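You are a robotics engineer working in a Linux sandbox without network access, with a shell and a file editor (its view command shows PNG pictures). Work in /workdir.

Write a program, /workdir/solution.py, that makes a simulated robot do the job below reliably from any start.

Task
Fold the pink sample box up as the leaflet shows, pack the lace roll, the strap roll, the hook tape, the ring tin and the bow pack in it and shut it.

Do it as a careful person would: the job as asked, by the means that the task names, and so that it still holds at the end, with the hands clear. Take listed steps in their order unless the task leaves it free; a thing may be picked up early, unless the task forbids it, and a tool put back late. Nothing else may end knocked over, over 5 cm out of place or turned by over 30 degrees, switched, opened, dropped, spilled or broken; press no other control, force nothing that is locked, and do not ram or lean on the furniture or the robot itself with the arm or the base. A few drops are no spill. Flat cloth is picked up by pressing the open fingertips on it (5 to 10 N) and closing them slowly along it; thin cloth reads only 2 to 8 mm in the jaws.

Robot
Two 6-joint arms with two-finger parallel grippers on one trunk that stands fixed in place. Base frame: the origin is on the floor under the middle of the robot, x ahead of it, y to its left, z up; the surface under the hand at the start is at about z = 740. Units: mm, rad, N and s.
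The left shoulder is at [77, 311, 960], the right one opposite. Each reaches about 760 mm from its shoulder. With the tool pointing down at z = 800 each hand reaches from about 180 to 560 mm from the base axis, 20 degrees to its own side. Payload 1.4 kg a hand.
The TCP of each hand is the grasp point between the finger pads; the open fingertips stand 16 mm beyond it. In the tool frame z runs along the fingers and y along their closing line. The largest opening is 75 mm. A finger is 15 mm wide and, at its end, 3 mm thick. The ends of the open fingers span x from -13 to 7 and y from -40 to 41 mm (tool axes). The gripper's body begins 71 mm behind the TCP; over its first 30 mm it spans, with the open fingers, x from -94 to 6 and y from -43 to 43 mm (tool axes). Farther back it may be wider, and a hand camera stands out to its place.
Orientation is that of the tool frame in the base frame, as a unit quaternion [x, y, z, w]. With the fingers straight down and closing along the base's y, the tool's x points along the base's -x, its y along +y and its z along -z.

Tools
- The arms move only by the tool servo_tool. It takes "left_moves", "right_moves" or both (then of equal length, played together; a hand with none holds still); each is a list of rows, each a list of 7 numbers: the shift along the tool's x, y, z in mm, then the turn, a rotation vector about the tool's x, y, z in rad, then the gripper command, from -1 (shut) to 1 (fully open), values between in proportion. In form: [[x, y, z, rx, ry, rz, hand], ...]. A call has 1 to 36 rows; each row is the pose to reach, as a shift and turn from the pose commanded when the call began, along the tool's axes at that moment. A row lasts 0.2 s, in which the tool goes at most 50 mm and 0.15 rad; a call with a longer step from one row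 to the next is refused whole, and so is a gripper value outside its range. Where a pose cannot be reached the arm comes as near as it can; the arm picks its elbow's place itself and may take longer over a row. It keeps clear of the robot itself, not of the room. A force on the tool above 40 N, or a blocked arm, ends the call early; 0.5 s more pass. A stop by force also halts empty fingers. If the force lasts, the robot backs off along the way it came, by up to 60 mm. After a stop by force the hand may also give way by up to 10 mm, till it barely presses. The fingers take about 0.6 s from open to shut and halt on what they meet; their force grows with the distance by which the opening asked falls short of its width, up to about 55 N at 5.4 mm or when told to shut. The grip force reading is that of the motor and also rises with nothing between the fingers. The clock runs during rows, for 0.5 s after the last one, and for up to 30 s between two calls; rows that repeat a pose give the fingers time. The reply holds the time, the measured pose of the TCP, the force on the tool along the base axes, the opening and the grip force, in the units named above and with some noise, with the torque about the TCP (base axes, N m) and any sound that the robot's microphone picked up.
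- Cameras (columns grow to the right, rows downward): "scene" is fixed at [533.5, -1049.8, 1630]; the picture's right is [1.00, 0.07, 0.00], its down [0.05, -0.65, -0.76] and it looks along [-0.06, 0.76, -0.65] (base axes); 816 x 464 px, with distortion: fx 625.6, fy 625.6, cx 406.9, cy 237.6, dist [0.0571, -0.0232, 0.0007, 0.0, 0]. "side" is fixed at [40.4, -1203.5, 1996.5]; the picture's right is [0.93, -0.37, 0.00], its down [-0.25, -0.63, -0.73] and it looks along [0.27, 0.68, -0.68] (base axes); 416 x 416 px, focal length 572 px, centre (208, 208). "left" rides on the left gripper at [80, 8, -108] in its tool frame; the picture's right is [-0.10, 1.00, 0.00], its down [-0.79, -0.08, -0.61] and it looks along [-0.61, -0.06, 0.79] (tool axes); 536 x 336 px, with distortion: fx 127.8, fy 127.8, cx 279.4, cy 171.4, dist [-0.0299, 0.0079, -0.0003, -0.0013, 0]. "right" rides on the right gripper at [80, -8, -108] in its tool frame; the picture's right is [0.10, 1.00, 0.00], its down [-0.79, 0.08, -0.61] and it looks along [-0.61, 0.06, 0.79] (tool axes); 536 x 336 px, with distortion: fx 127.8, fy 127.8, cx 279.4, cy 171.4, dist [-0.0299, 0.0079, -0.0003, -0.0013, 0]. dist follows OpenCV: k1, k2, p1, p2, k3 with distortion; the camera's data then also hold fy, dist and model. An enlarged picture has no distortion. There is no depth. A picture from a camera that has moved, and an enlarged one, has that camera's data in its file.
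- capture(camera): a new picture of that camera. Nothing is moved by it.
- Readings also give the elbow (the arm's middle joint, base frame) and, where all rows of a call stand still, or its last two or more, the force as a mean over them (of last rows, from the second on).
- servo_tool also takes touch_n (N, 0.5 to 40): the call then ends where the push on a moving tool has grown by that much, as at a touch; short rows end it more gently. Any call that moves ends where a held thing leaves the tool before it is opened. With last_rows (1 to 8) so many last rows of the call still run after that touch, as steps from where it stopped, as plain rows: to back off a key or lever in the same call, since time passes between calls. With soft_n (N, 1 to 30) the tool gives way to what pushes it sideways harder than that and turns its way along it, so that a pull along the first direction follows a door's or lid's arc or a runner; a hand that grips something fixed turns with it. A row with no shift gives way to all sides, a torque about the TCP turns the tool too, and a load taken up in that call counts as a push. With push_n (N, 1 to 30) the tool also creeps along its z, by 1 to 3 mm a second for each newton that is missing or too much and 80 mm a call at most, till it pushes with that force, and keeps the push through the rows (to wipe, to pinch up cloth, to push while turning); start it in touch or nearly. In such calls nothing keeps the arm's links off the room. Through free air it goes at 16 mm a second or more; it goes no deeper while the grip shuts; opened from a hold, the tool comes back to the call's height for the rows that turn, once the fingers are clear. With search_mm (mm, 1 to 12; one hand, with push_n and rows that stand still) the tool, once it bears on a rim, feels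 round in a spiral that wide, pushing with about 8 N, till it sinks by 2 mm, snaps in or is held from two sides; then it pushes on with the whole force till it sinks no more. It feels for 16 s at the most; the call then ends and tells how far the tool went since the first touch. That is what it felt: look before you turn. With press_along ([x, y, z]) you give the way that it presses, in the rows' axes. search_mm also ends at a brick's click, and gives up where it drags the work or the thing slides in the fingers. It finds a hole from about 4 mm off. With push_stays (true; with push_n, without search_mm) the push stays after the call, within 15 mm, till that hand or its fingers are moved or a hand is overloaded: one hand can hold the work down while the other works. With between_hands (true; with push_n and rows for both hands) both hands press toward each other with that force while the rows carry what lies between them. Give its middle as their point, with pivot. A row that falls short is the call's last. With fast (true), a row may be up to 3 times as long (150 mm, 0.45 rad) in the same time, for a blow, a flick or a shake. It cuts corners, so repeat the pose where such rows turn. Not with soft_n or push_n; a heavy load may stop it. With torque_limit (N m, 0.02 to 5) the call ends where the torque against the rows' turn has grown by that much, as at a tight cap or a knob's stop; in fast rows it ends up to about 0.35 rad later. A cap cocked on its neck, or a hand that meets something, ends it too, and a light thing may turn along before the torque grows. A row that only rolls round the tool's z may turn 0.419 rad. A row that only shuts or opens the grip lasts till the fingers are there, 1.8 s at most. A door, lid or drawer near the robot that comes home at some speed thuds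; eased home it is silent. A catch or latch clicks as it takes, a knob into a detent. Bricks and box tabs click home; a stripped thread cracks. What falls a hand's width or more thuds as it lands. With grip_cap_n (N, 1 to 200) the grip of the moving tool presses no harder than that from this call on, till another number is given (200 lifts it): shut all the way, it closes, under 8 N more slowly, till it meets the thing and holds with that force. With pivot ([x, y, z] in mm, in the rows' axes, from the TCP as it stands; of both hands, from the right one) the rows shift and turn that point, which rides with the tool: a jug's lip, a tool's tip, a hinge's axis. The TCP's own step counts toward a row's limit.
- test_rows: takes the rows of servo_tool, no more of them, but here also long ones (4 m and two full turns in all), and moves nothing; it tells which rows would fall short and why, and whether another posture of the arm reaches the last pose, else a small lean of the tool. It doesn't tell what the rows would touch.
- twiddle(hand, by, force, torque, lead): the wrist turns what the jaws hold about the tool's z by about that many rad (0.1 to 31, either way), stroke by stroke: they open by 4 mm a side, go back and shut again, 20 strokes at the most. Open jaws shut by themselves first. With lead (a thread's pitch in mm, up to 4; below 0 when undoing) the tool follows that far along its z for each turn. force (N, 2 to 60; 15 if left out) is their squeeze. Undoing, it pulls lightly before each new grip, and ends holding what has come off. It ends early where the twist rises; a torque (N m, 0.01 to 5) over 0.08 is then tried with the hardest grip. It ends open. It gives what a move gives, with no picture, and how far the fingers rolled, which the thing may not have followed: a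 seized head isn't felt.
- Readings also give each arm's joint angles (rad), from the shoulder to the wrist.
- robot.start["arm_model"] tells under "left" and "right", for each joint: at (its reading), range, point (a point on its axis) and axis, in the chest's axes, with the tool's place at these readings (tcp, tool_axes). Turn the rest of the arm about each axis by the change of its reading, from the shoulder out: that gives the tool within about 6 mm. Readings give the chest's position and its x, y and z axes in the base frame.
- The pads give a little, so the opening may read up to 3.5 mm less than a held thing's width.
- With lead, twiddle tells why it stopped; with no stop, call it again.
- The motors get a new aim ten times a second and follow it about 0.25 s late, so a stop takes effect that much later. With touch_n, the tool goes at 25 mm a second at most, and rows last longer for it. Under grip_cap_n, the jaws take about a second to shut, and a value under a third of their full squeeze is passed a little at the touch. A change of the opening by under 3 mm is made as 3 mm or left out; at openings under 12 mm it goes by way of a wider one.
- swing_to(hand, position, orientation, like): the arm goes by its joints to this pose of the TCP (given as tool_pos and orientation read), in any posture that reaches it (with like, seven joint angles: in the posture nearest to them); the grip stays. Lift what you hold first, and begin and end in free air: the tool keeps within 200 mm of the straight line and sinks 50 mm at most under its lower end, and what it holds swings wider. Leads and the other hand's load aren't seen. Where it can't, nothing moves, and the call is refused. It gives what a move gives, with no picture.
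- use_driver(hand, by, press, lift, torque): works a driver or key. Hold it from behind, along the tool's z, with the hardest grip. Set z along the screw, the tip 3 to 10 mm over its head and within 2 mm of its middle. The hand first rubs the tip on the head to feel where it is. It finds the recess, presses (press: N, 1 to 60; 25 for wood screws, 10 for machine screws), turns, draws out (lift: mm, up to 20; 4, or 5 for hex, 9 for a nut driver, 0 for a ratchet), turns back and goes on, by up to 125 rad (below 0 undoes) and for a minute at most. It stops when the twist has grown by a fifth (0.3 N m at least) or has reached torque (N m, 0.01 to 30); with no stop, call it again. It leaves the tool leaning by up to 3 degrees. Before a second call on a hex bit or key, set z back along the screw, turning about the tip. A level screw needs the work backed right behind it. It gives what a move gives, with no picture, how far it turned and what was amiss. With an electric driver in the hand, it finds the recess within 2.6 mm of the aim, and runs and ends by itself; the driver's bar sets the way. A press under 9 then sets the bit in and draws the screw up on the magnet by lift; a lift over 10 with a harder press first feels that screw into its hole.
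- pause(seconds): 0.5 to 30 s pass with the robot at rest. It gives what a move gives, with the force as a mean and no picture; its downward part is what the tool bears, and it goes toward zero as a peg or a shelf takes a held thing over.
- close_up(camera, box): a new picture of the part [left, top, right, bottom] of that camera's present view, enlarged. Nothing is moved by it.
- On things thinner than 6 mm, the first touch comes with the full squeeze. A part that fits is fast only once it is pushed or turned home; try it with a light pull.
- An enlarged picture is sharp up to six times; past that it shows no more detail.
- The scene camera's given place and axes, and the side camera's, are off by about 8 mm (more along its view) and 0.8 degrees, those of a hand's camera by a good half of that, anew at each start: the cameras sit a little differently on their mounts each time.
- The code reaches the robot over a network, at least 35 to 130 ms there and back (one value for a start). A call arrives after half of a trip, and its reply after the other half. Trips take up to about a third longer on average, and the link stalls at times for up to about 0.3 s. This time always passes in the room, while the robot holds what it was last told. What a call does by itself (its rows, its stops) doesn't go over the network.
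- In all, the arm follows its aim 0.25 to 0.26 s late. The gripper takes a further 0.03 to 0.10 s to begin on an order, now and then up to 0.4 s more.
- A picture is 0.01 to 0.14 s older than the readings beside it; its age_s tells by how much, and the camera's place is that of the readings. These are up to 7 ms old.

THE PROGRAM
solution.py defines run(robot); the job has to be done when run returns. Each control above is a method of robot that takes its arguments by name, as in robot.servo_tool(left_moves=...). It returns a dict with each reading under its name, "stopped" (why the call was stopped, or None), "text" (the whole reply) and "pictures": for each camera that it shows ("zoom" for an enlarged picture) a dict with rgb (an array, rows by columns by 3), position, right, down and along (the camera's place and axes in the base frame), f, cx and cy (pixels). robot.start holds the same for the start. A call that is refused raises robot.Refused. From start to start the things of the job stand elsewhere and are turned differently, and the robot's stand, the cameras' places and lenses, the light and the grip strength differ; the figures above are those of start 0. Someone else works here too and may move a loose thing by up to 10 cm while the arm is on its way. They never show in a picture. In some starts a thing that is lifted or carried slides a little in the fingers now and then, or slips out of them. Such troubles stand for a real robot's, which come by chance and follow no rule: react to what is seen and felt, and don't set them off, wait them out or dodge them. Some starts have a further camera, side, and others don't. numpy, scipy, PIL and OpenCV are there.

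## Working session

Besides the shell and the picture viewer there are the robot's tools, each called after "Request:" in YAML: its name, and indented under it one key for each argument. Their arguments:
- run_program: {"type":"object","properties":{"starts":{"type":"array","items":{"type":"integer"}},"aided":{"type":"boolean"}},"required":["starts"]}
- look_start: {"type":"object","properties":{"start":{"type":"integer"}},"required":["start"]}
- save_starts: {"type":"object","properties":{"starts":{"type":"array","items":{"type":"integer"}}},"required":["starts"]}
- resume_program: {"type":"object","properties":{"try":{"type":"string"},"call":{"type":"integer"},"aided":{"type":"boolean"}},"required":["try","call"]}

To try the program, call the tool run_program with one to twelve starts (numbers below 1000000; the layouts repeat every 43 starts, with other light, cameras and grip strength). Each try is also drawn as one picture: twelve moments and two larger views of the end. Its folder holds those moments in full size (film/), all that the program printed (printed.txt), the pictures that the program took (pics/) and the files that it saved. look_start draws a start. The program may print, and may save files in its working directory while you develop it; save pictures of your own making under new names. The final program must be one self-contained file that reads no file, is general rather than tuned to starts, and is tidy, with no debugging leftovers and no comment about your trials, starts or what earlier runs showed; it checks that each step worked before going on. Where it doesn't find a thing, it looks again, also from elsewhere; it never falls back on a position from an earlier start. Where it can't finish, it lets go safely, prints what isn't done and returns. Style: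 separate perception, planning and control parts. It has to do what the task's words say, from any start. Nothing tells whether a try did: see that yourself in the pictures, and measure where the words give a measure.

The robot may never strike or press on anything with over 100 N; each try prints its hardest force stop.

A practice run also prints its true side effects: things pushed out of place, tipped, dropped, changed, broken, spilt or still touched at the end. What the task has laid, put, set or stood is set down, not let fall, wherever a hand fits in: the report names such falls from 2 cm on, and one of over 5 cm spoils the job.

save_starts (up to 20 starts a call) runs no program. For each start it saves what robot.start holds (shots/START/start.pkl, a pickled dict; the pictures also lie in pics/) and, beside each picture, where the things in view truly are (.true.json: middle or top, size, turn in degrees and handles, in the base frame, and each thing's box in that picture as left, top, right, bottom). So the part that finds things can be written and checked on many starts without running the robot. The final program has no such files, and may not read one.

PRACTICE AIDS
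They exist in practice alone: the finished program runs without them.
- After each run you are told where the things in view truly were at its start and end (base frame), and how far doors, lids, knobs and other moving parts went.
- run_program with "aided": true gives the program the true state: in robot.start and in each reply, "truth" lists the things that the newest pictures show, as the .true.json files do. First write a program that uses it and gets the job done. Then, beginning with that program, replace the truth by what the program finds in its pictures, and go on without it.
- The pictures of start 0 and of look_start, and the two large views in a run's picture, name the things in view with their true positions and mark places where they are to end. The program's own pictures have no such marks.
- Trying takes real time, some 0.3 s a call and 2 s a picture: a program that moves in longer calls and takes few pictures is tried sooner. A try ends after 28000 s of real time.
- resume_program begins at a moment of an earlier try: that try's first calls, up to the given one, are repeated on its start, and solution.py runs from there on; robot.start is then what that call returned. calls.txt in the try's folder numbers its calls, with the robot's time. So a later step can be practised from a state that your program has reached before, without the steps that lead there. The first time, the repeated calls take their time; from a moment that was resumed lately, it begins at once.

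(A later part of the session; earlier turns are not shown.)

Request:
run_program:
  starts: [0,1,2,3,4,5,6,7]
  aided: true

```text
start 0: the program ran to its end; ended at 1500 s after 803 calls; force stops 2, the hardest at 42 N; side effects: none; picture: runs/078_start0/film.png
truly, at the start (base frame, mm): pink sample box middle [466.0, 69.0, 741.0], turned -167.0 degrees; lace roll middle [466.0, 343.0, 752.0], turned 137.0 degrees; pink sample box inside top [467.0, 67.0, 743.0], turned -167.0 degrees; strap roll middle [613.0, 293.0, 749.0], turned 169.0 degrees; hook tape middle [696.0, -281.0, 754.0], turned 41.0 degrees; ring tin middle [546.0, -323.0, 750.0], turned -33.0 degrees; bow pack middle [530.0, -407.0, 751.0], turned -65.0 degrees; pink sample box right lid wing middle [400.0, -158.0, 741.0], turned to 0.0 degrees (shut 90.0, open 0.0); pink sample box right back ear middle [368.0, -60.0, 741.0], turned to 0.0 degrees (shut 90.0, open 0.0); pink sample box lid middle [511.0, -130.0, 741.0], turned to 0.0 degrees (shut 90.0, open 0.0); pink sample box lid flap middle [532.0, -222.0, 741.0], turned to 0.0 degrees (shut 90.0, open 0.0); pink sample box back wall middle [489.0, -33.0, 741.0], turned to -0.0 degrees (shut 90.0, open 0.0); pink sample box right side middle [345.0, 41.0, 741.0], turned to 0.0 degrees (shut 90.0, open 0.0); pink sample box inner wall middle [432.0, 220.0, 741.0], turned to 0.0 degrees (shut 90.0, open 0.0); pink sample box left lid wing middle [623.0, -107.0, 741.0], turned to 0.0 degrees (shut 90.0, open 0.0); pink sample box wall top middle [438.0, 196.0, 741.0], turned to -0.0 degrees (shut 90.0, open 0.0)
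truly, at the end (base frame, mm): pink sample box middle [381.0, 75.0, 742.0], turned -152.0 degrees; lace roll middle [466.0, 343.0, 752.0], turned 137.0 degrees; pink sample box inside top [381.0, 74.0, 743.0], turned -152.0 degrees; strap roll middle [613.0, 293.0, 749.0], turned 169.0 degrees; hook tape middle [696.0, -281.0, 754.0], turned 41.0 degrees; ring tin middle [546.0, -323.0, 750.0], turned -33.0 degrees; bow pack middle [530.0, -407.0, 751.0], turned -65.0 degrees; pink sample box inner wall middle [322.0, 184.0, 779.0], turned to 48.1 degrees (shut 90.0, open 0.0); pink sample box left front ear middle [407.0, 185.0, 766.0], turned to 77.8 degrees (shut 90.0, open 0.0); pink sample box wall top middle [320.0, 187.0, 755.0], turned to 43.8 degrees (shut 90.0, open 0.0); pink sample box front wall middle [331.0, 167.0, 747.0], turned to 12.9 degrees (shut 90.0, open 0.0); pink sample box left side middle [471.0, 124.0, 764.0], turned to 86.2 degrees (shut 90.0, open 0.0); pink sample box right lid wing middle [378.0, -160.0, 742.0], turned to 0.1 degrees (shut 90.0, open 0.0); pink sample box right front ear middle [275.0, 112.0, 766.0], turned to 81.0 degrees (shut 90.0, open 0.0); pink sample box lid flap middle [522.0, -187.0, 742.0], turned to 0.1 degrees (shut 90.0, open 0.0); pink sample box lid middle [477.0, -104.0, 741.0], turned to 0.1 degrees (shut 90.0, open 0.0)
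truly, parts that move: pink sample box right lid wing turns from 90 (shut) to 0 (open) degrees: 0 at the start, 0 to 0.1 on the way, 0.1 at the end; pink sample box right back ear turns from 90 (shut) to 0 (open) degrees: 0 at the start, -18.9 to 154.2 on the way, 86.7 at the end; pink sample box lid turns from 90 (shut) to 0 (open) degrees: 0 at the start, 0 to 0.7 on the way, 0.1 at the end; pink sample box lid flap turns from 90 (shut) to 0 (open) degrees: 0 at the start, 0 to 0.1 on the way, 0.1 at the end; pink sample box back wall turns from 90 (shut) to 0 (open) degrees: -0 at the start, -1.1 to 0.3 on the way, -0.1 at the end; pink sample box right side turns from 90 (shut) to 0 (open) degrees: 0 at the start, 0 to 144.5 on the way, 86 at the end; pink sample box inner wall turns from 90 (shut) to 0 (open) degrees: 0 at the start, -0.9 to 101.5 on the way, 48.1 at the end; pink sample box left lid wing turns from 90 (shut) to 0 (open) degrees: 0 at the start, 0 to 0.1 on the way, 0.1 at the end
creasing the right side: a move fell short: stopped in row 12 (left hand): the force on the tool passed its limit at 42 N (the readings are from after the stop); the commanded pose is now the measured one; trying again
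bending up the left side: a move fell short: stopped in row 9 (left hand): the force on the tool passed its limit at 40 N (the readings are from after the stop); the commanded pose is now the measured one; trying again
locking the front wall: the box is not as expected; trying again
locking the front wall: the wall has got away; trying again
locking the front wall: the wall has got away; trying again
locking the front wall: the wall has got away; trying again
locking the front wall: the wall has got away; trying again
locking the front wall: the wall has got away; trying again
803/1499s FAILED locking the front wall Trouble('it does not stay as it should')

start 1: the program ran to its end; ended at 1612 s after 841 calls; force stops 6, the hardest at 192 N; side effects: none; picture: runs/078_start1/film.png
truly, at the start (base frame, mm): pink sample box middle [431.0, 102.0, 741.0], turned 150.0 degrees; lace roll middle [308.0, 447.0, 752.0], turned 171.0 degrees; pink sample box inside top [430.0, 100.0, 743.0], turned 150.0 degrees; strap roll middle [460.0, 472.0, 749.0], turned 177.0 degrees; hook tape middle [541.0, -120.0, 754.0], turned -79.0 degrees; ring tin middle [566.0, -203.0, 750.0], turned -43.0 degrees; bow pack middle [356.0, -266.0, 751.0], turned -119.0 degrees; pink sample box right front ear middle [377.0, 256.0, 741.0], turned to -0.0 degrees (shut 90.0, open 0.0); pink sample box right side middle [323.0, 164.0, 741.0], turned to 0.0 degrees (shut 90.0, open 0.0); pink sample box right back ear middle [271.0, 74.0, 741.0], turned to 0.0 degrees (shut 90.0, open 0.0); pink sample box front wall middle [483.0, 192.0, 741.0], turned to -0.0 degrees (shut 90.0, open 0.0); pink sample box wall top middle [496.0, 214.0, 741.0], turned to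 -0.0 degrees (shut 90.0, open 0.0); pink sample box inner wall middle [509.0, 236.0, 741.0], turned to 0.0 degrees (shut 90.0, open 0.0); pink sample box lid flap middle [281.0, -156.0, 741.0], turned to 0.0 degrees (shut 90.0, open 0.0); pink sample box back wall middle [378.0, 12.0, 741.0], turned to -0.0 degrees (shut 90.0, open 0.0); pink sample box right lid wing middle [228.0, -19.0, 741.0], turned to 0.0 degrees (shut 90.0, open 0.0)
truly, at the end (base frame, mm): pink sample box middle [354.0, 125.0, 742.0], turned -156.0 degrees; lace roll middle [308.0, 447.0, 752.0], turned 171.0 degrees; pink sample box inside top [355.0, 123.0, 743.0], turned -156.0 degrees; strap roll middle [460.0, 472.0, 749.0], turned 177.0 degrees; hook tape middle [469.0, -393.0, 754.0], turned -118.0 degrees; ring tin middle [258.0, -414.0, 750.0], turned 157.0 degrees; bow pack middle [346.0, -389.0, 751.0], turned 178.0 degrees; pink sample box wall top middle [322.0, 196.0, 787.0], turned to 89.8 degrees (shut 90.0, open 0.0); pink sample box inner wall middle [323.0, 193.0, 764.0], turned to 89.3 degrees (shut 90.0, open 0.0); pink sample box front wall middle [320.0, 199.0, 764.0], turned to 89.3 degrees (shut 90.0, open 0.0); pink sample box left front ear middle [389.0, 226.0, 764.0], turned to 89.6 degrees (shut 90.0, open 0.0); pink sample box right front ear middle [255.0, 166.0, 764.0], turned to 89.6 degrees (shut 90.0, open 0.0); pink sample box left side middle [447.0, 167.0, 764.0], turned to 89.3 degrees (shut 90.0, open 0.0); pink sample box right side middle [261.0, 83.0, 764.0], turned to 89.3 degrees (shut 90.0, open 0.0); pink sample box left back ear middle [458.0, 81.0, 764.0], turned to 80.4 degrees (shut 90.0, open 0.0); pink sample box right back ear middle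 [318.0, 20.0, 764.0], turned to 86.3 degrees (shut 90.0, open 0.0)
truly, parts that move: pink sample box right front ear turns from 90 (shut) to 0 (open) degrees: -0 at the start, -25.5 to 142.9 on the way, 89.6 at the end; pink sample box right side turns from 90 (shut) to 0 (open) degrees: 0 at the start, 0 to 147.4 on the way, 89.3 at the end; pink sample box right back ear turns from 90 (shut) to 0 (open) degrees: 0 at the start, -25.8 to 153.4 on the way, 86.3 at the end; pink sample box front wall turns from 90 (shut) to 0 (open) degrees: -0 at the start, -0.7 to 91.4 on the way, 89.3 at the end; pink sample box wall top turns from 90 (shut) to 0 (open) degrees: -0 at the start, -0 to 97.7 on the way, 89.8 at the end; pink sample box inner wall turns from 90 (shut) to 0 (open) degrees: 0 at the start, 0 to 104.7 on the way, 89.3 at the end; pink sample box lid flap turns from 90 (shut) to 0 (open) degrees: 0 at the start, 0 to 0 on the way, -0 at the end; pink sample box back wall turns from 90 (shut) to 0 (open) degrees: -0 at the start, -1.8 to 0.3 on the way, 0 at the end
bending up the right side: a move fell short: stopped in row 17 (left hand): the force on the tool passed its limit at 40 N (the readings are from after the stop); the commanded pose is now the measured one; trying again
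creasing the right side: a move fell short: stopped in row 9 (left hand): the force on the tool passed its limit at 50 N (the readings are from after the stop); the commanded pose is now the measured one; trying again
folding in the left back ear: the fingers have missed the card; trying again
locking the front wall: a move fell short: stopped in row 2 (left hand): the force on the tool passed its limit at 94 N (the readings are from after the stop); the commanded pose is now the measured one; trying again
locking the front wall: a move fell short: stopped in row 2 (left hand): the force on the tool passed its limit at 192 N (the readings are from after the stop); the commanded pose is now the measured one; trying again
locking the front wall: a move fell short: stopped in row 2 (left hand): the force on the tool passed its limit at 136 N (the readings are from after the stop); the commanded pose is now the measured one; trying again
locking the front wall: a move fell short: stopped in row 2 (left hand): the force on the tool passed its limit at 43 N (the readings are from after the stop); the commanded pose is now the measured one; trying again
841/1612s FAILED locking the front wall Trouble('it does not stay as it should')

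start 2: the program ran to its end; ended at 814 s after 442 calls; force stops 0; side effects: none; picture: runs/078_start2/film.png
truly, at the start (base frame, mm): pink sample box middle [387.0, -8.0, 741.0], turned 43.0 degrees; lace roll middle [476.0, 331.0, 752.0], turned 38.0 degrees; pink sample box inside top [386.0, -7.0, 743.0], turned 43.0 degrees; strap roll middle [269.0, 362.0, 749.0], turned 61.0 degrees; hook tape middle [451.0, -411.0, 754.0], turned 102.0 degrees; ring tin middle [478.0, -262.0, 750.0], turned -73.0 degrees; bow pack middle [353.0, -288.0, 751.0], turned -63.0 degrees; pink sample box back wall middle [316.0, 68.0, 741.0], turned to -0.0 degrees (shut 90.0, open 0.0); pink sample box lid middle [249.0, 141.0, 741.0], turned to -0.0 degrees (shut 90.0, open 0.0); pink sample box right back ear middle [407.0, 152.0, 741.0], turned to 0.0 degrees (shut 90.0, open 0.0); pink sample box right lid wing middle [331.0, 221.0, 741.0], turned to 0.0 degrees (shut 90.0, open 0.0); pink sample box left back ear middle [225.0, -16.0, 741.0], turned to 0.0 degrees (shut 90.0, open 0.0); pink sample box left lid wing middle [163.0, 66.0, 741.0], turned to 0.0 degrees (shut 90.0, open 0.0); pink sample box lid flap middle [184.0, 211.0, 741.0], turned to 0.0 degrees (shut 90.0, open 0.0); pink sample box right side middle [478.0, 76.0, 741.0], turned to 0.0 degrees (shut 90.0, open 0.0); pink sample box left side middle [296.0, -92.0, 741.0], turned to 0.0 degrees (shut 90.0, open 0.0)
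truly, at the end (base frame, mm): pink sample box middle [382.0, -18.0, 742.0], turned 42.0 degrees; lace roll middle [476.0, 331.0, 752.0], turned 38.0 degrees; pink sample box inside top [381.0, -16.0, 743.0], turned 42.0 degrees; strap roll middle [269.0, 362.0, 749.0], turned 61.0 degrees; hook tape middle [451.0, -411.0, 754.0], turned 102.0 degrees; ring tin middle [478.0, -262.0, 750.0], turned -73.0 degrees; bow pack middle [353.0, -288.0, 751.0], turned -63.0 degrees; pink sample box right lid wing middle [327.0, 212.0, 742.0], turned to 0.2 degrees (shut 90.0, open 0.0); pink sample box right back ear middle [395.0, 134.0, 762.0], turned to -10.5 degrees (shut 90.0, open 0.0); pink sample box left front ear middle [382.0, -129.0, 766.0], turned to 81.4 degrees (shut 90.0, open 0.0); pink sample box left side middle [306.0, -87.0, 764.0], turned to 86.0 degrees (shut 90.0, open 0.0); pink sample box lid middle [245.0, 132.0, 741.0], turned to 0.0 degrees (shut 90.0, open 0.0); pink sample box lid flap middle [181.0, 202.0, 742.0], turned to 0.0 degrees (shut 90.0, open 0.0); pink sample box back wall middle [312.0, 59.0, 742.0], turned to -0.0 degrees (shut 90.0, open 0.0); pink sample box left back ear middle [234.0, -13.0, 764.0], turned to -6.1 degrees (shut 90.0, open 0.0); pink sample box right side middle [461.0, 55.0, 763.0], turned to 75.5 degrees (shut 90.0, open 0.0)
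truly, parts that move: pink sample box back wall turns from 90 (shut) to 0 (open) degrees: -0 at the start, -0.6 to 0.1 on the way, -0 at the end; pink sample box lid turns from 90 (shut) to 0 (open) degrees: -0 at the start, -0.1 to 0.5 on the way, 0 at the end; pink sample box right back ear turns from 90 (shut) to 0 (open) degrees: 0 at the start, -31.6 to 0 on the way, -10.5 at the end; pink sample box right lid wing turns from 90 (shut) to 0 (open) degrees: 0 at the start, 0 to 0.2 on the way, 0.2 at the end; pink sample box left back ear turns from 90 (shut) to 0 (open) degrees: 0 at the start, -24.7 to 0 on the way, -6.1 at the end; pink sample box left lid wing turns from 90 (shut) to 0 (open) degrees: 0 at the start, 0 to 0 on the way, -0 at the end; pink sample box lid flap turns from 90 (shut) to 0 (open) degrees: 0 at the start, 0 to 0 on the way, 0 at the end; pink sample box right side turns from 90 (shut) to 0 (open) degrees: 0 at the start, 0 to 149.3 on the way, 75.5 at the end
folding in the right front ear: the fingers have missed the card; trying again
folding in the right front ear: the fingers have missed the card; trying again
folding in the right front ear: the fingers have missed the card; trying again
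folding in the right front ear: the fingers have missed the card; trying again
folding in the right front ear: the fingers have missed the card; trying again
folding in the right front ear: the fingers have missed the card; trying again
442/813s FAILED folding in the right front ear Trouble('it does not stay as it should')

start 3: the program ran to its end; ended at 2802 s after 1405 calls; force stops 0; side effects: none; picture: runs/078_start3/film.png
truly, at the start (base frame, mm): pink sample box middle [459.0, 14.0, 741.0], turned -174.0 degrees; lace roll middle [405.0, 261.0, 752.0], turned 75.0 degrees; pink sample box inside top [459.0, 12.0, 743.0], turned -174.0 degrees; strap roll middle [299.0, 207.0, 749.0], turned -148.0 degrees; hook tape middle [243.0, -223.0, 754.0], turned 6.0 degrees; ring tin middle [316.0, -343.0, 750.0], turned 70.0 degrees; bow pack middle [476.0, -453.0, 751.0], turned -45.0 degrees; pink sample box right front ear middle [325.0, 108.0, 741.0], turned to -0.0 degrees (shut 90.0, open 0.0); pink sample box right lid wing middle [366.0, -203.0, 741.0], turned to 0.0 degrees (shut 90.0, open 0.0); pink sample box right back ear middle [346.0, -101.0, 741.0], turned to 0.0 degrees (shut 90.0, open 0.0); pink sample box right side middle [336.0, 2.0, 741.0], turned to 0.0 degrees (shut 90.0, open 0.0); pink sample box front wall middle [449.0, 118.0, 741.0], turned to -0.0 degrees (shut 90.0, open 0.0); pink sample box wall top middle [447.0, 143.0, 741.0], turned to -0.0 degrees (shut 90.0, open 0.0); pink sample box lid middle [479.0, -189.0, 741.0], turned to 0.0 degrees (shut 90.0, open 0.0); pink sample box inner wall middle [444.0, 169.0, 741.0], turned to 0.0 degrees (shut 90.0, open 0.0); pink sample box lid flap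 middle [488.0, -283.0, 741.0], turned to 0.0 degrees (shut 90.0, open 0.0)
truly, at the end (base frame, mm): pink sample box middle [436.0, 175.0, 741.0], turned 162.0 degrees; lace roll middle [390.0, 228.0, 755.0], turned 112.0 degrees; pink sample box inside top [436.0, 173.0, 743.0], turned 162.0 degrees; strap roll middle [374.0, 159.0, 752.0], turned 13.0 degrees; hook tape middle [476.0, 119.0, 757.0], turned 26.0 degrees; ring tin middle [434.0, 169.0, 753.0], turned -69.0 degrees; bow pack middle [499.0, 183.0, 754.0], turned 72.0 degrees; pink sample box right side middle [340.0, 207.0, 764.0], turned to 90.9 degrees (shut 90.0, open 0.0); pink sample box right front ear middle [392.0, 272.0, 764.0], turned to 89.6 degrees (shut 90.0, open 0.0); pink sample box right lid wing middle [305.0, 89.0, 855.0], turned to 89.4 degrees (shut 90.0, open 0.0); pink sample box wall top middle [461.0, 249.0, 787.0], turned to 85.0 degrees (shut 90.0, open 0.0); pink sample box right back ear middle [339.0, 124.0, 764.0], turned to 88.1 degrees (shut 90.0, open 0.0); pink sample box inner wall middle [460.0, 246.0, 765.0], turned to 94.1 degrees (shut 90.0, open 0.0); pink sample box front wall middle [462.0, 252.0, 764.0], turned to 89.4 degrees (shut 90.0, open 0.0); pink sample box lid flap middle [390.0, 35.0, 927.0], turned to 83.7 degrees (shut 90.0, open 0.0); pink sample box lid middle [393.0, 44.0, 847.0], turned to 23.5 degrees (shut 90.0, open 0.0)
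truly, parts that move: pink sample box right front ear turns from 90 (shut) to 0 (open) degrees: -0 at the start, -24.7 to 142.2 on the way, 89.6 at the end; pink sample box right lid wing turns from 90 (shut) to 0 (open) degrees: 0 at the start, 0 to 157.1 on the way, 89.4 at the end; pink sample box right back ear turns from 90 (shut) to 0 (open) degrees: 0 at the start, -25.1 to 154 on the way, 88.1 at the end; pink sample box right side turns from 90 (shut) to 0 (open) degrees: 0 at the start, 0 to 146.9 on the way, 90.9 at the end; pink sample box front wall turns from 90 (shut) to 0 (open) degrees: -0 at the start, -1.4 to 90.6 on the way, 89.4 at the end; pink sample box wall top turns from 90 (shut) to 0 (open) degrees: -0 at the start, -0 to 97.4 on the way, 85 at the end; pink sample box lid turns from 90 (shut) to 0 (open) degrees: 0 at the start, -0.8 to 46.7 on the way, 23.5 at the end; pink sample box inner wall turns from 90 (shut) to 0 (open) degrees: 0 at the start, -0.9 to 110.7 on the way, 94.1 at the end
locking the front wall: the inner wall has not gone home; trying again
locking the front wall: the inner wall has not gone home; trying again
standing the back wall up: the box is not as expected; trying again
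shutting the lid: the box is not as expected; trying again
1405/2801s FAILED shutting the lid Trouble('it does not stay as it should')

start 4: the program ran to its end; ended at 1962 s after 1019 calls; force stops 1, the hardest at 48 N; side effects: none; picture: runs/078_start4/film.png
truly, at the start (base frame, mm): pink sample box middle [453.0, 146.0, 741.0], turned -178.0 degrees; lace roll middle [411.0, 403.0, 752.0], turned -141.0 degrees; pink sample box inside top [453.0, 145.0, 743.0], turned -178.0 degrees; strap roll middle [511.0, 431.0, 749.0], turned 128.0 degrees; hook tape middle [481.0, -229.0, 754.0], turned 5.0 degrees; ring tin middle [348.0, -229.0, 750.0], turned 10.0 degrees; bow pack middle [621.0, -213.0, 751.0], turned 161.0 degrees; pink sample box inner wall middle [446.0, 302.0, 741.0], turned to 0.0 degrees (shut 90.0, open 0.0); pink sample box right front ear middle [324.0, 248.0, 741.0], turned to -0.0 degrees (shut 90.0, open 0.0); pink sample box wall top middle [447.0, 276.0, 741.0], turned to -0.0 degrees (shut 90.0, open 0.0); pink sample box front wall middle [448.0, 250.0, 741.0], turned to -0.0 degrees (shut 90.0, open 0.0); moulded cup middle [592.0, 846.0, 1000.0], turned 180.0 degrees; pink sample box lid flap middle [465.0, -151.0, 741.0], turned to 0.0 degrees (shut 90.0, open 0.0)
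truly, at the end (base frame, mm): pink sample box middle [516.0, 129.0, 741.0], turned 160.0 degrees; lace roll middle [474.0, 178.0, 755.0], turned -120.0 degrees; pink sample box inside top [515.0, 127.0, 743.0], turned 160.0 degrees; strap roll middle [553.0, 72.0, 752.0], turned -52.0 degrees; hook tape middle [576.0, 136.0, 757.0], turned 123.0 degrees; ring tin middle [520.0, 154.0, 753.0], turned 156.0 degrees; bow pack middle [454.0, 112.0, 754.0], turned 160.0 degrees; pink sample box right front ear middle [474.0, 227.0, 764.0], turned to 89.6 degrees (shut 90.0, open 0.0); pink sample box right side middle [421.0, 164.0, 764.0], turned to 89.9 degrees (shut 90.0, open 0.0); pink sample box right lid wing middle [397.0, 87.0, 852.0], turned to 89.1 degrees (shut 90.0, open 0.0); pink sample box wall top middle [543.0, 203.0, 787.0], turned to 85.5 degrees (shut 90.0, open 0.0); pink sample box front wall middle [544.0, 206.0, 764.0], turned to 89.4 degrees (shut 90.0, open 0.0); pink sample box inner wall middle [542.0, 199.0, 765.0], turned to 93.6 degrees (shut 90.0, open 0.0); pink sample box lid flap middle [492.0, 64.0, 935.0], turned to 54.4 degrees (shut 90.0, open 0.0); pink sample box right back ear middle [417.0, 81.0, 764.0], turned to 87.8 degrees (shut 90.0, open 0.0)
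truly, parts that move: pink sample box inner wall turns from 90 (shut) to 0 (open) degrees: 0 at the start, -1.1 to 108.5 on the way, 93.6 at the end; pink sample box right front ear turns from 90 (shut) to 0 (open) degrees: -0 at the start, -10.2 to 137.3 on the way, 89.6 at the end; pink sample box wall top turns from 90 (shut) to 0 (open) degrees: -0 at the start, -0.1 to 97.7 on the way, 85.5 at the end; pink sample box front wall turns from 90 (shut) to 0 (open) degrees: -0 at the start, -0.3 to 92.1 on the way, 89.4 at the end; pink sample box lid flap turns from 90 (shut) to 0 (open) degrees: 0 at the start, 0 to 109.5 on the way, 54.4 at the end; pink sample box right side turns from 90 (shut) to 0 (open) degrees: 0 at the start, 0 to 139.3 on the way, 89.9 at the end; pink sample box left front ear turns from 90 (shut) to 0 (open) degrees: -0 at the start, -24.2 to 142.8 on the way, 89.6 at the end; pink sample box right back ear turns from 90 (shut) to 0 (open) degrees: 0 at the start, -10.2 to 153.6 on the way, 87.8 at the end
creasing the right side: a move fell short: stopped in row 10 (left hand): the force on the tool passed its limit at 48 N (the readings are from after the stop); the commanded pose is now the measured one; trying again
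shutting the lid: the lid has not come over; trying again
1019/1961s FINISHED

start 5: the program ran to its end; ended at 1146 s after 674 calls; force stops 0; side effects: none; picture: runs/078_start5/film.png
truly, at the start (base frame, mm): pink sample box middle [464.0, 96.0, 741.0], turned 163.0 degrees; lace roll middle [644.0, 369.0, 752.0], turned 51.0 degrees; pink sample box inside top [463.0, 94.0, 743.0], turned 163.0 degrees; strap roll middle [501.0, 389.0, 749.0], turned 53.0 degrees; hook tape middle [448.0, -458.0, 754.0], turned -179.0 degrees; ring tin middle [441.0, -293.0, 750.0], turned -109.0 degrees; bow pack middle [557.0, -252.0, 751.0], turned -63.0 degrees; pink sample box right lid wing middle [295.0, -69.0, 741.0], turned to 0.0 degrees (shut 90.0, open 0.0); pink sample box lid middle [406.0, -99.0, 741.0], turned to -0.0 degrees (shut 90.0, open 0.0); pink sample box lid flap middle [379.0, -189.0, 741.0], turned to 0.0 degrees (shut 90.0, open 0.0); pink sample box right back ear middle [315.0, 32.0, 741.0], turned to 0.0 degrees (shut 90.0, open 0.0); pink sample box back wall middle [434.0, -4.0, 741.0], turned to -0.0 degrees (shut 90.0, open 0.0); pink sample box left lid wing middle [514.0, -134.0, 741.0], turned to 0.0 degrees (shut 90.0, open 0.0); pink sample box right side middle [345.0, 132.0, 741.0], turned to 0.0 degrees (shut 90.0, open 0.0); pink sample box left back ear middle [553.0, -39.0, 741.0], turned to 0.0 degrees (shut 90.0, open 0.0); pink sample box right front ear middle [375.0, 234.0, 741.0], turned to -0.0 degrees (shut 90.0, open 0.0)
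truly, at the end (base frame, mm): pink sample box middle [382.0, -15.0, 742.0], turned 178.0 degrees; lace roll middle [644.0, 369.0, 752.0], turned 51.0 degrees; pink sample box inside top [382.0, -17.0, 743.0], turned 178.0 degrees; strap roll middle [501.0, 389.0, 749.0], turned 53.0 degrees; hook tape middle [448.0, -458.0, 754.0], turned -179.0 degrees; ring tin middle [356.0, -488.0, 750.0], turned -130.0 degrees; bow pack middle [536.0, -433.0, 751.0], turned -91.0 degrees; pink sample box lid flap middle [371.0, -313.0, 742.0], turned to 0.0 degrees (shut 90.0, open 0.0); pink sample box lid middle [375.0, -218.0, 741.0], turned to 0.0 degrees (shut 90.0, open 0.0); pink sample box left lid wing middle [489.0, -225.0, 742.0], turned to 0.2 degrees (shut 90.0, open 0.0); pink sample box inner wall middle [387.0, 140.0, 742.0], turned to -0.1 degrees (shut 90.0, open 0.0); pink sample box right lid wing middle [260.0, -217.0, 742.0], turned to 0.0 degrees (shut 90.0, open 0.0); pink sample box wall top middle [386.0, 115.0, 742.0], turned to 0.2 degrees (shut 90.0, open 0.0); pink sample box left back ear middle [456.0, -98.0, 765.0], turned to 85.1 degrees (shut 90.0, open 0.0); pink sample box back wall middle [378.0, -119.0, 742.0], turned to -0.0 degrees (shut 90.0, open 0.0); pink sample box right front ear middle [302.0, 72.0, 772.0], turned to 77.2 degrees (shut 90.0, open 0.0)
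truly, parts that move: pink sample box right lid wing turns from 90 (shut) to 0 (open) degrees: 0 at the start, 0 to 0 on the way, 0 at the end; pink sample box lid turns from 90 (shut) to 0 (open) degrees: -0 at the start, -0.2 to 0.3 on the way, 0 at the end; pink sample box lid flap turns from 90 (shut) to 0 (open) degrees: 0 at the start, 0 to 0 on the way, 0 at the end; pink sample box right back ear turns from 90 (shut) to 0 (open) degrees: 0 at the start, -27.8 to 0 on the way, -11.4 at the end; pink sample box back wall turns from 90 (shut) to 0 (open) degrees: -0 at the start, -0.6 to 0.3 on the way, -0 at the end; pink sample box left lid wing turns from 90 (shut) to 0 (open) degrees: 0 at the start, 0 to 0.2 on the way, 0.2 at the end; pink sample box right side turns from 90 (shut) to 0 (open) degrees: 0 at the start, 0 to 148.1 on the way, 69.8 at the end; pink sample box left back ear turns from 90 (shut) to 0 (open) degrees: 0 at the start, -32.3 to 149.3 on the way, 85.1 at the end
bending up the left side: a move fell short: stopped in row 4 (right hand): the arm was blocked (hand on something outside); the commanded pose is now the measured one; trying again
folding in the right back ear: the fingers have missed the card; trying again
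folding in the right back ear: the fingers have missed the card; trying again
folding in the right back ear: the fingers have missed the card; trying again
folding in the right back ear: the fingers have missed the card; trying again
folding in the right back ear: the fingers have missed the card; trying again
folding in the right back ear: the fingers have missed the card; trying again
674/1146s FAILED folding in the right back ear Trouble('it does not stay as it should')

start 6: the program ran to its end; ended at 1553 s after 765 calls; force stops 1, the hardest at 227 N; side effects: none; picture: runs/078_start6/film.png
truly, at the start (base frame, mm): pink sample box middle [425.0, 72.0, 741.0], turned 148.0 degrees; lace roll middle [534.0, 398.0, 752.0], turned 6.0 degrees; pink sample box inside top [424.0, 71.0, 743.0], turned 148.0 degrees; strap roll middle [340.0, 325.0, 749.0], turned 63.0 degrees; hook tape middle [609.0, -400.0, 754.0], turned 89.0 degrees; ring tin middle [384.0, -371.0, 750.0], turned 131.0 degrees; bow pack middle [516.0, -464.0, 751.0], turned 144.0 degrees; pink sample box right front ear middle [377.0, 229.0, 741.0], turned to -0.0 degrees (shut 90.0, open 0.0); pink sample box right side middle [320.0, 139.0, 741.0], turned to 0.0 degrees (shut 90.0, open 0.0); pink sample box lid flap middle [267.0, -180.0, 741.0], turned to 0.0 degrees (shut 90.0, open 0.0); pink sample box inner wall middle [508.0, 204.0, 741.0], turned to -0.0 degrees (shut 90.0, open 0.0); pink sample box wall top middle [495.0, 183.0, 741.0], turned to -0.0 degrees (shut 90.0, open 0.0); pink sample box front wall middle [481.0, 161.0, 741.0], turned to -0.0 degrees (shut 90.0, open 0.0); pink sample box left lid wing middle [412.0, -163.0, 741.0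], turned to 0.0 degrees (shut 90.0, open 0.0); moulded cup middle [592.0, 746.0, 1000.0], turned 180.0 degrees
truly, at the end (base frame, mm): pink sample box middle [399.0, 75.0, 742.0], turned -159.0 degrees; lace roll middle [534.0, 398.0, 752.0], turned 6.0 degrees; pink sample box inside top [399.0, 74.0, 743.0], turned -159.0 degrees; strap roll middle [340.0, 325.0, 749.0], turned 63.0 degrees; hook tape middle [609.0, -400.0, 754.0], turned 89.0 degrees; ring tin middle [384.0, -371.0, 750.0], turned 131.0 degrees; bow pack middle [516.0, -464.0, 751.0], turned 144.0 degrees; pink sample box inner wall middle [359.0, 181.0, 774.0], turned to 64.8 degrees (shut 90.0, open 0.0); pink sample box wall top middle [354.0, 194.0, 755.0], turned to 54.3 degrees (shut 90.0, open 0.0); pink sample box right front ear middle [300.0, 127.0, 766.0], turned to 80.8 degrees (shut 90.0, open 0.0); pink sample box front wall middle [362.0, 172.0, 747.0], turned to 13.1 degrees (shut 90.0, open 0.0); pink sample box left front ear middle [439.0, 179.0, 765.0], turned to 80.6 degrees (shut 90.0, open 0.0); pink sample box right lid wing middle [365.0, -158.0, 742.0], turned to 0.3 degrees (shut 90.0, open 0.0); pink sample box right side middle [303.0, 39.0, 764.0], turned to 86.4 degrees (shut 90.0, open 0.0); pink sample box right back ear middle [355.0, -29.0, 765.0], turned to 79.9 degrees (shut 90.0, open 0.0); pink sample box lid flap middle [504.0, -203.0, 742.0], turned to 0.1 degrees (shut 90.0, open 0.0)
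truly, parts that move: pink sample box right front ear turns from 90 (shut) to 0 (open) degrees: -0 at the start, -28.7 to 142.5 on the way, 80.8 at the end; pink sample box right side turns from 90 (shut) to 0 (open) degrees: 0 at the start, 0 to 148.7 on the way, 86.4 at the end; pink sample box lid flap turns from 90 (shut) to 0 (open) degrees: 0 at the start, 0 to 0.2 on the way, 0.1 at the end; pink sample box inner wall turns from 90 (shut) to 0 (open) degrees: -0 at the start, -0 to 110.7 on the way, 64.8 at the end; pink sample box wall top turns from 90 (shut) to 0 (open) degrees: -0 at the start, -0.2 to 98.2 on the way, 54.3 at the end; pink sample box front wall turns from 90 (shut) to 0 (open) degrees: -0 at the start, -1.3 to 91.7 on the way, 13.1 at the end; pink sample box left lid wing turns from 90 (shut) to 0 (open) degrees: 0 at the start, 0 to 0.1 on the way, 0.1 at the end; pink sample box right back ear turns from 90 (shut) to 0 (open) degrees: 0 at the start, -29.1 to 150.2 on the way, 79.9 at the end
folding in the right back ear: a move fell short: out of reach; trying again
locking the front wall: a move fell short: stopped in row 2 (left hand): the force on the tool passed its limit at 227 N (the readings are from after the stop); the commanded pose is now the measured one; trying again
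locking the front wall: the wall has got away; trying again
locking the front wall: the wall has got away; trying again
locking the front wall: the hands cannot get at it; trying again
locking the front wall: the box is not as expected; trying again
locking the front wall: the wall has got away; trying again
765/1552s FAILED locking the front wall Trouble('it does not stay as it should')

start 7: the program ran to its end; ended at 703 s after 353 calls; force stops 0; side effects: none; picture: runs/078_start7/film.png
truly, at the start (base frame, mm): pink sample box middle [431.0, 50.0, 741.0], turned -177.0 degrees; lace roll middle [440.0, 459.0, 752.0], turned -165.0 degrees; pink sample box inside top [431.0, 49.0, 743.0], turned -177.0 degrees; strap roll middle [578.0, 340.0, 749.0], turned 76.0 degrees; hook tape middle [344.0, -388.0, 754.0], turned -150.0 degrees; ring tin middle [652.0, -282.0, 750.0], turned 179.0 degrees; bow pack middle [290.0, -302.0, 751.0], turned -105.0 degrees; pink sample box right front ear middle [301.0, 150.0, 741.0], turned to -0.0 degrees (shut 90.0, open 0.0); pink sample box right side middle [307.0, 43.0, 741.0], turned to 0.0 degrees (shut 90.0, open 0.0); pink sample box front wall middle [425.0, 154.0, 741.0], turned to -0.0 degrees (shut 90.0, open 0.0); pink sample box wall top middle [423.0, 180.0, 741.0], turned to -0.0 degrees (shut 90.0, open 0.0); pink sample box inner wall middle [422.0, 206.0, 741.0], turned to 0.0 degrees (shut 90.0, open 0.0); pink sample box right back ear middle [313.0, -60.0, 741.0], turned to 0.0 degrees (shut 90.0, open 0.0); pink sample box back wall middle [437.0, -54.0, 741.0], turned to -0.0 degrees (shut 90.0, open 0.0); pink sample box left front ear middle [549.0, 164.0, 741.0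], turned to -0.0 degrees (shut 90.0, open 0.0); pink sample box lid flap middle [447.0, -247.0, 741.0], turned to 0.0 degrees (shut 90.0, open 0.0)
truly, at the end (base frame, mm): pink sample box middle [428.0, 89.0, 742.0], turned -179.0 degrees; lace roll middle [440.0, 459.0, 752.0], turned -165.0 degrees; pink sample box inside top [428.0, 87.0, 743.0], turned -179.0 degrees; strap roll middle [578.0, 340.0, 749.0], turned 76.0 degrees; hook tape middle [344.0, -388.0, 754.0], turned -150.0 degrees; ring tin middle [652.0, -282.0, 750.0], turned 179.0 degrees; bow pack middle [290.0, -302.0, 751.0], turned -105.0 degrees; pink sample box right front ear middle [343.0, 170.0, 773.0], turned to 81.3 degrees (shut 90.0, open 0.0); pink sample box right side middle [318.0, 87.0, 763.0], turned to 68.8 degrees (shut 90.0, open 0.0); pink sample box inner wall middle [425.0, 244.0, 742.0], turned to -0.1 degrees (shut 90.0, open 0.0); pink sample box wall top middle [425.0, 219.0, 742.0], turned to 0.3 degrees (shut 90.0, open 0.0); pink sample box front wall middle [426.0, 193.0, 742.0], turned to -0.0 degrees (shut 90.0, open 0.0); pink sample box lid flap middle [433.0, -209.0, 742.0], turned to 0.0 degrees (shut 90.0, open 0.0); pink sample box left front ear middle [501.0, 172.0, 766.0], turned to 81.1 degrees (shut 90.0, open 0.0); pink sample box right lid wing middle [317.0, -120.0, 742.0], turned to 0.0 degrees (shut 90.0, open 0.0); pink sample box right back ear middle [317.0, -17.0, 761.0], turned to -6.0 degrees (shut 90.0, open 0.0)
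truly, parts that move: pink sample box right front ear turns from 90 (shut) to 0 (open) degrees: -0 at the start, -19.6 to 143 on the way, 81.3 at the end; pink sample box right side turns from 90 (shut) to 0 (open) degrees: 0 at the start, 0 to 144.7 on the way, 68.8 at the end; pink sample box front wall turns from 90 (shut) to 0 (open) degrees: -0 at the start, -0.2 to 0.2 on the way, -0 at the end; pink sample box wall top turns from 90 (shut) to 0 (open) degrees: -0 at the start, -0 to 0.4 on the way, 0.3 at the end; pink sample box inner wall turns from 90 (shut) to 0 (open) degrees: 0 at the start, -0.2 to 0 on the way, -0.1 at the end; pink sample box right back ear turns from 90 (shut) to 0 (open) degrees: 0 at the start, -20 to 0.6 on the way, -6 at the end; pink sample box back wall turns from 90 (shut) to 0 (open) degrees: -0 at the start, -0.4 to 0.3 on the way, 0 at the end; pink sample box left front ear turns from 90 (shut) to 0 (open) degrees: -0 at the start, -27.4 to 142.6 on the way, 81.1 at the end
folding in the right back ear: a move fell short: stopped in row 1 (right hand): the held thing left the tool; the commanded pose is now the measured one; trying again
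353/703s FAILED folding in the right back ear Trouble('a move fell short: out of reach')
```

```bash
cd /workdir; ls -la --time-style=full-iso runs/078_start*/log.txt; cat w/lg.py | head -30; grep -v "blank\|== state" runs/078_start7/log.txt | cut -c1-190 | tail -52
```

```text
-rw-r--r-- 1 agent agent 21864 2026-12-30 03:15:10.539823725 +0000 runs/078_start0/log.txt
-rw-r--r-- 1 agent agent 20965 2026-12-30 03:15:31.325880412 +0000 runs/078_start1/log.txt
-rw-r--r-- 1 agent agent 11878 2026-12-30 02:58:08.158518311 +0000 runs/078_start2/log.txt
-rw-r--r-- 1 agent agent 29585 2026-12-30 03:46:02.677186686 +0000 runs/078_start3/log.txt
-rw-r--r-- 1 agent agent 21775 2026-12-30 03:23:24.368566988 +0000 runs/078_start4/log.txt
-rw-r--r-- 1 agent agent 17574 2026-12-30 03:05:02.186820687 +0000 runs/078_start5/log.txt
-rw-r--r-- 1 agent agent 20249 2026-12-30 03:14:38.289096257 +0000 runs/078_start6/log.txt
-rw-r--r-- 1 agent agent  8132 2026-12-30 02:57:27.985484577 +0000 runs/078_start7/log.txt
"""lg.py run [start|all] [from] [to] : compact log"""
import sys,glob,re
run=int(sys.argv[1]); st=sys.argv[2] if len(sys.argv)>2 and sys.argv[2]!='all' else '*'
lo=int(sys.argv[3]) if len(sys.argv)>3 else 0; hi=int(sys.argv[4]) if len(sys.argv)>4 else 1e9
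for d in sorted(glob.glob('/workdir/runs/%03d_start%s'%(run,st))):
    print('#####',d.split('/')[-1]); out=''
    for l in open(d+'/log.txt'):
        head,_,t=l.rstrip().partition(' '); n=int(head.split('/')[0]); t=t.strip()
        if not lo<=n<=hi or re.match(r'blank . True|== state|room',t): continue
        if t.startswith('see'):
            m=re.match(r'see (.) (BAD)? ?(\S+) \((.*?)\) (.*?) ?\| ?(?:err \[(.*?)\] (\S+) (.*?))? ?\S+s$',t)
            if not m: out+=' ?'+t; continue
            e=[float(x) for x in (m[6] or '0 0 0').split()]; big=[w for w in (m[8] or '').split() if abs(int(w.split(':')[1]))>4]
            q=m[3].split('/')
            out+=' {%s%s%s%s%s}'%('BAD ' if m[2] else '',m[5],' E%.0f,%.0f,%s'%(e[0],e[1],m[7]) if max(map(abs,e[:2]))>4.5 or abs(float(m[7] or 0))>1.8 else '',' !'+','.join(big) if big else '',' q'+m[3] if float(q[0])<0.78 or float(q[2])>0.12 else '')
        elif t.startswith('stroke'): out+=' '+t.replace('stroke ','').replace(' None','').replace('dip ','d').replace(' sq ','s').replace(' peak ','p').replace('true ','=')+';'
        elif t.startswith('spot'): out+=' ['+re.sub(r'\s+',' ',t[5:])+']'
        elif t.startswith('NOTE') and 'heard' in t: out+=' <'+re.sub(r"NOTE|heard|[\[\]']|:",'',t).strip()[:60]+'>'
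        else:
            t=re.sub(r'name=|side=|Straddle|\.0\b','',t).replace('lean=','L').replace('along=','A').replace('turn=','T').replace('tilt=','t').replace('spot=','')
            out+='\n%d %s'%(n,re.sub(r'\s+',' ',t)[:170])
    print(out.replace(' {}','.'))
    p=open(d+'/printed.txt').read()
    if 'Traceback' in p: print(p[p.index('Traceback'):][-900:])
137/260s  see l  1.00/204/0.01 (441 41 -179) rs=86 rfe=-5 rbe=-4 | err [ 0.4 -0.4 -0. ] -0.5  0.1s
139/263s  see l  0.97/142/0.01 (441 37 -179)  | err [ 0.4 -3.7  0.1] -0.9  0.0s
154/295s  see l  1.00/200/0.01 (442 41 -179) rfe=-8 rbe=-7 | err [1.5 0.4 0. ] 0.5  0.1s
154/295s best_place from cost 50.6: (array([350.,  80.]), -160) [] 2s
154/295s >> draw Clasp(l name=right side side=-1 lean=10 along=-30) cost 0.0
156/301s  see l  0.96/114/0.00 (441 40 -179)  | err [ 0.5 -1.3 -0. ] 0.0  0.0s
164/313s  see l  0.94/114/0.00 (350 80 -160)  | err [ 0.9 -0.6  0.4] -0.4  0.0s
164/313s >> raise_panel Straddle(l name=left side side=1 lean=0 along=0) 55 128 cost 0.3
166/316s  see l  1.00/141/0.00 (352 79 -160)  | err [ 2.8 -1.2  0.1] -0.5  0.0s
175/332s  see l  0.93/85/0.00 (351 79 -159) ls=17 | err [2.3 0.3 0.5] -0.1 ls:-2 0.1s
175/332s   stroke dip 3 sq 16 peak 128 None 65.3/17 42.9/0 true 19
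184/347s  see l  0.96/99/0.01 (339 72 -159) ls=29 | err [ 2.6 -1.2  0. ] 0.2 ls:-4 0.1s
184/347s   stroke dip 2 sq 16 peak 128 None 66.0/15 47.9/6 38.9/17 true 33
195/366s  see l  0.98/95/0.00 (340 72 -159) ls=61 | err [ 2.3 -0.9 -0.1] 0.3 ls:-2 0.2s
195/366s   stroke dip 2 sq 16 peak 128 reached 57.8/5 24.1/0 23.8/0 true 63
199/372s  see l  0.99/167/0.01 (338 73 -159)  | err [ 0.2 -0.3  0.1] -0.1  0.0s
199/372s >> crease Overfold(l name=left side side=1 lean=0 along=0) 88 cost 0.1
201/376s  see l  0.96/112/0.00 (340 71 -159)  | err [ 2.1 -2.   0.3] -0.2  0.0s
216/406s  see l  0.98/184/0.01 (337 72 -160) ls=82 | err [0.2 0.1 0. ] -0.3  0.1s
218/410s  see l  0.97/125/0.00 (339 71 -160)  | err [ 1.8 -1.3  0.3] -0.5  0.0s
233/439s  see l  0.99/202/0.00 (334 73 -160) ls=87 lfe=-7 lbe=-6 | err [0.5 0.1 0.1] 0.2 lbe:+3 0.1s
233/439s >> fold_ear Roll(l name=left front ear side=1 lean=0 first=0) Hold(r lean=0 spot=(-40, 240) turn=60 tilt=0) cost 0.0
236/448s  see r  0.97/166/0.00 (334 72 -160)  | err [ 0.3 -0.6 -0.2] 0.2  0.0s
240/455s  see l  0.90/100/0.01 (336 71 -160)  | err [ 1.9 -1.6  0.2] -0.1  0.0s
255/487s  see l  1.00/197/0.00 (333 72 -160) lfe=82 lbe=-9 | err [-0.4 -0.7  0.2] 0.2  0.2s
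255/487s >> fold_ear Roll(r name=left back ear side=1 lean=-8 first=0) Hold(l lean=12 spot=(-40, -150) turn=30 tilt=0) cost 1.2
257/490s  see l  0.95/129/0.00 (333 70 -160)  | err [-0.9 -1.9 -0.1] 0.0  0.0s
261/498s  see r  0.97/106/0.00 (333 71 -160)  | err [-0.9 -1.   0.1] 0.4  0.0s
278/533s  see r  0.97/182/0.00 (334 73 -160) lbe=89 | err [-0.2  1.5 -0.1] 0.2  0.2s
278/533s best_place from cost 10.0: (array([430.,  80.]), 180) [] 26s
278/533s >> draw Clasp(l name=left side side=1 lean=-10 along=0) cost 0.0
281/568s  see l  0.96/128/0.00 (336 70 -160)  | err [ 1.9 -1.8  0.5] -0.1  0.0s
292/583s  see l  0.97/136/0.00 (391 76 -172)  | err [ 3.  -2.1  0.3] -0.8  0.0s
292/583s >> draw Clasp(l name=right side side=-1 lean=0 along=0) cost 0.2
294/587s  see l  0.94/132/0.01 (390 74 -172)  | err [ 2.  -3.4  0.8] -0.6  0.1s
303/600s  see l  0.97/133/0.00 (429 78 179)  | err [ 2.  -4.2  0.6] -0.3  0.1s
303/600s >> fold_ear Roll(l name=right front ear side=-1 lean=0 first=0) Hold(r lean=0 spot=(-40, 160) turn=0 tilt=0) cost 0.0
306/609s  see r  1.00/119/0.00 (429 81 179)  | err [ 2.1 -0.8 -0.6] -0.4  0.0s
311/618s  see l  1.01/108/0.00 (427 79 179)  | err [-0.4 -3.   0.1] -0.5  0.0s
326/652s  see l  0.96/209/0.01 (428 82 -179) rfe=83 | err [ 0.9 -0.4 -0. ] -0.1 rs:+2 rfe:+2 0.2s
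326/652s >> fold_ear Roll(r name=right back ear side=-1 lean=0 first=20) Hold(l lean=0 spot=(-40, -150) turn=0 tilt=0) cost 0.7
328/655s  see l  0.95/146/0.00 (427 82 -179)  | err [ 0.3  0.  -0.7] -0.1  0.0s
332/663s  see r  1.00/112/0.00 (427 82 179)  | err [ 0.4 -0.7  0.1] -0.3  0.0s
335/670s NOTE ['stopped in row 1 (right hand): the held thing left the tool; the commanded pose is now the measured one']
335/670s TROUBLE a move fell short: stopped in row 1 (right hand): the held thing left the tool; the commanded pose i
335/670s        333 r tip [ 90. 105.  69.] aim [ 90. 105.  69.] F [-0. -1.  1.] ask 40 w 39.6/0
335/670s        334 r tip [103. 107.  34.] aim [ 90. 105.  24.] F [3. 3. 6.] ask 40 w 39.6/2
335/670s        335 r tip [ 95. 104.  28.] aim [ 95. 104.  28.] F [3. 2. 5.] ask 0 w 0.0/14
346/686s  see l  0.97/201/0.00 (427 82 179) rs=71 rfe=80 | err [-0.1 -0.7  0.1] -0.3 rs:+2 ls:+2 0.1s
350/695s  see r  0.95/200/0.00 (426 82 -179)  | err [-0.7 -0.4  0. ] -0.1 rs:+2 0.1s
353/703s NOTE ['left hand out of reach, approached as far as the arm can: row 8 (row 8: joint 4 at its end (1 is at the shoulder); short by 13.0 mm and 0.017 rad)']
353/703s FAILED folding in the right back ear Trouble('a move fell short: out of reach')
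```

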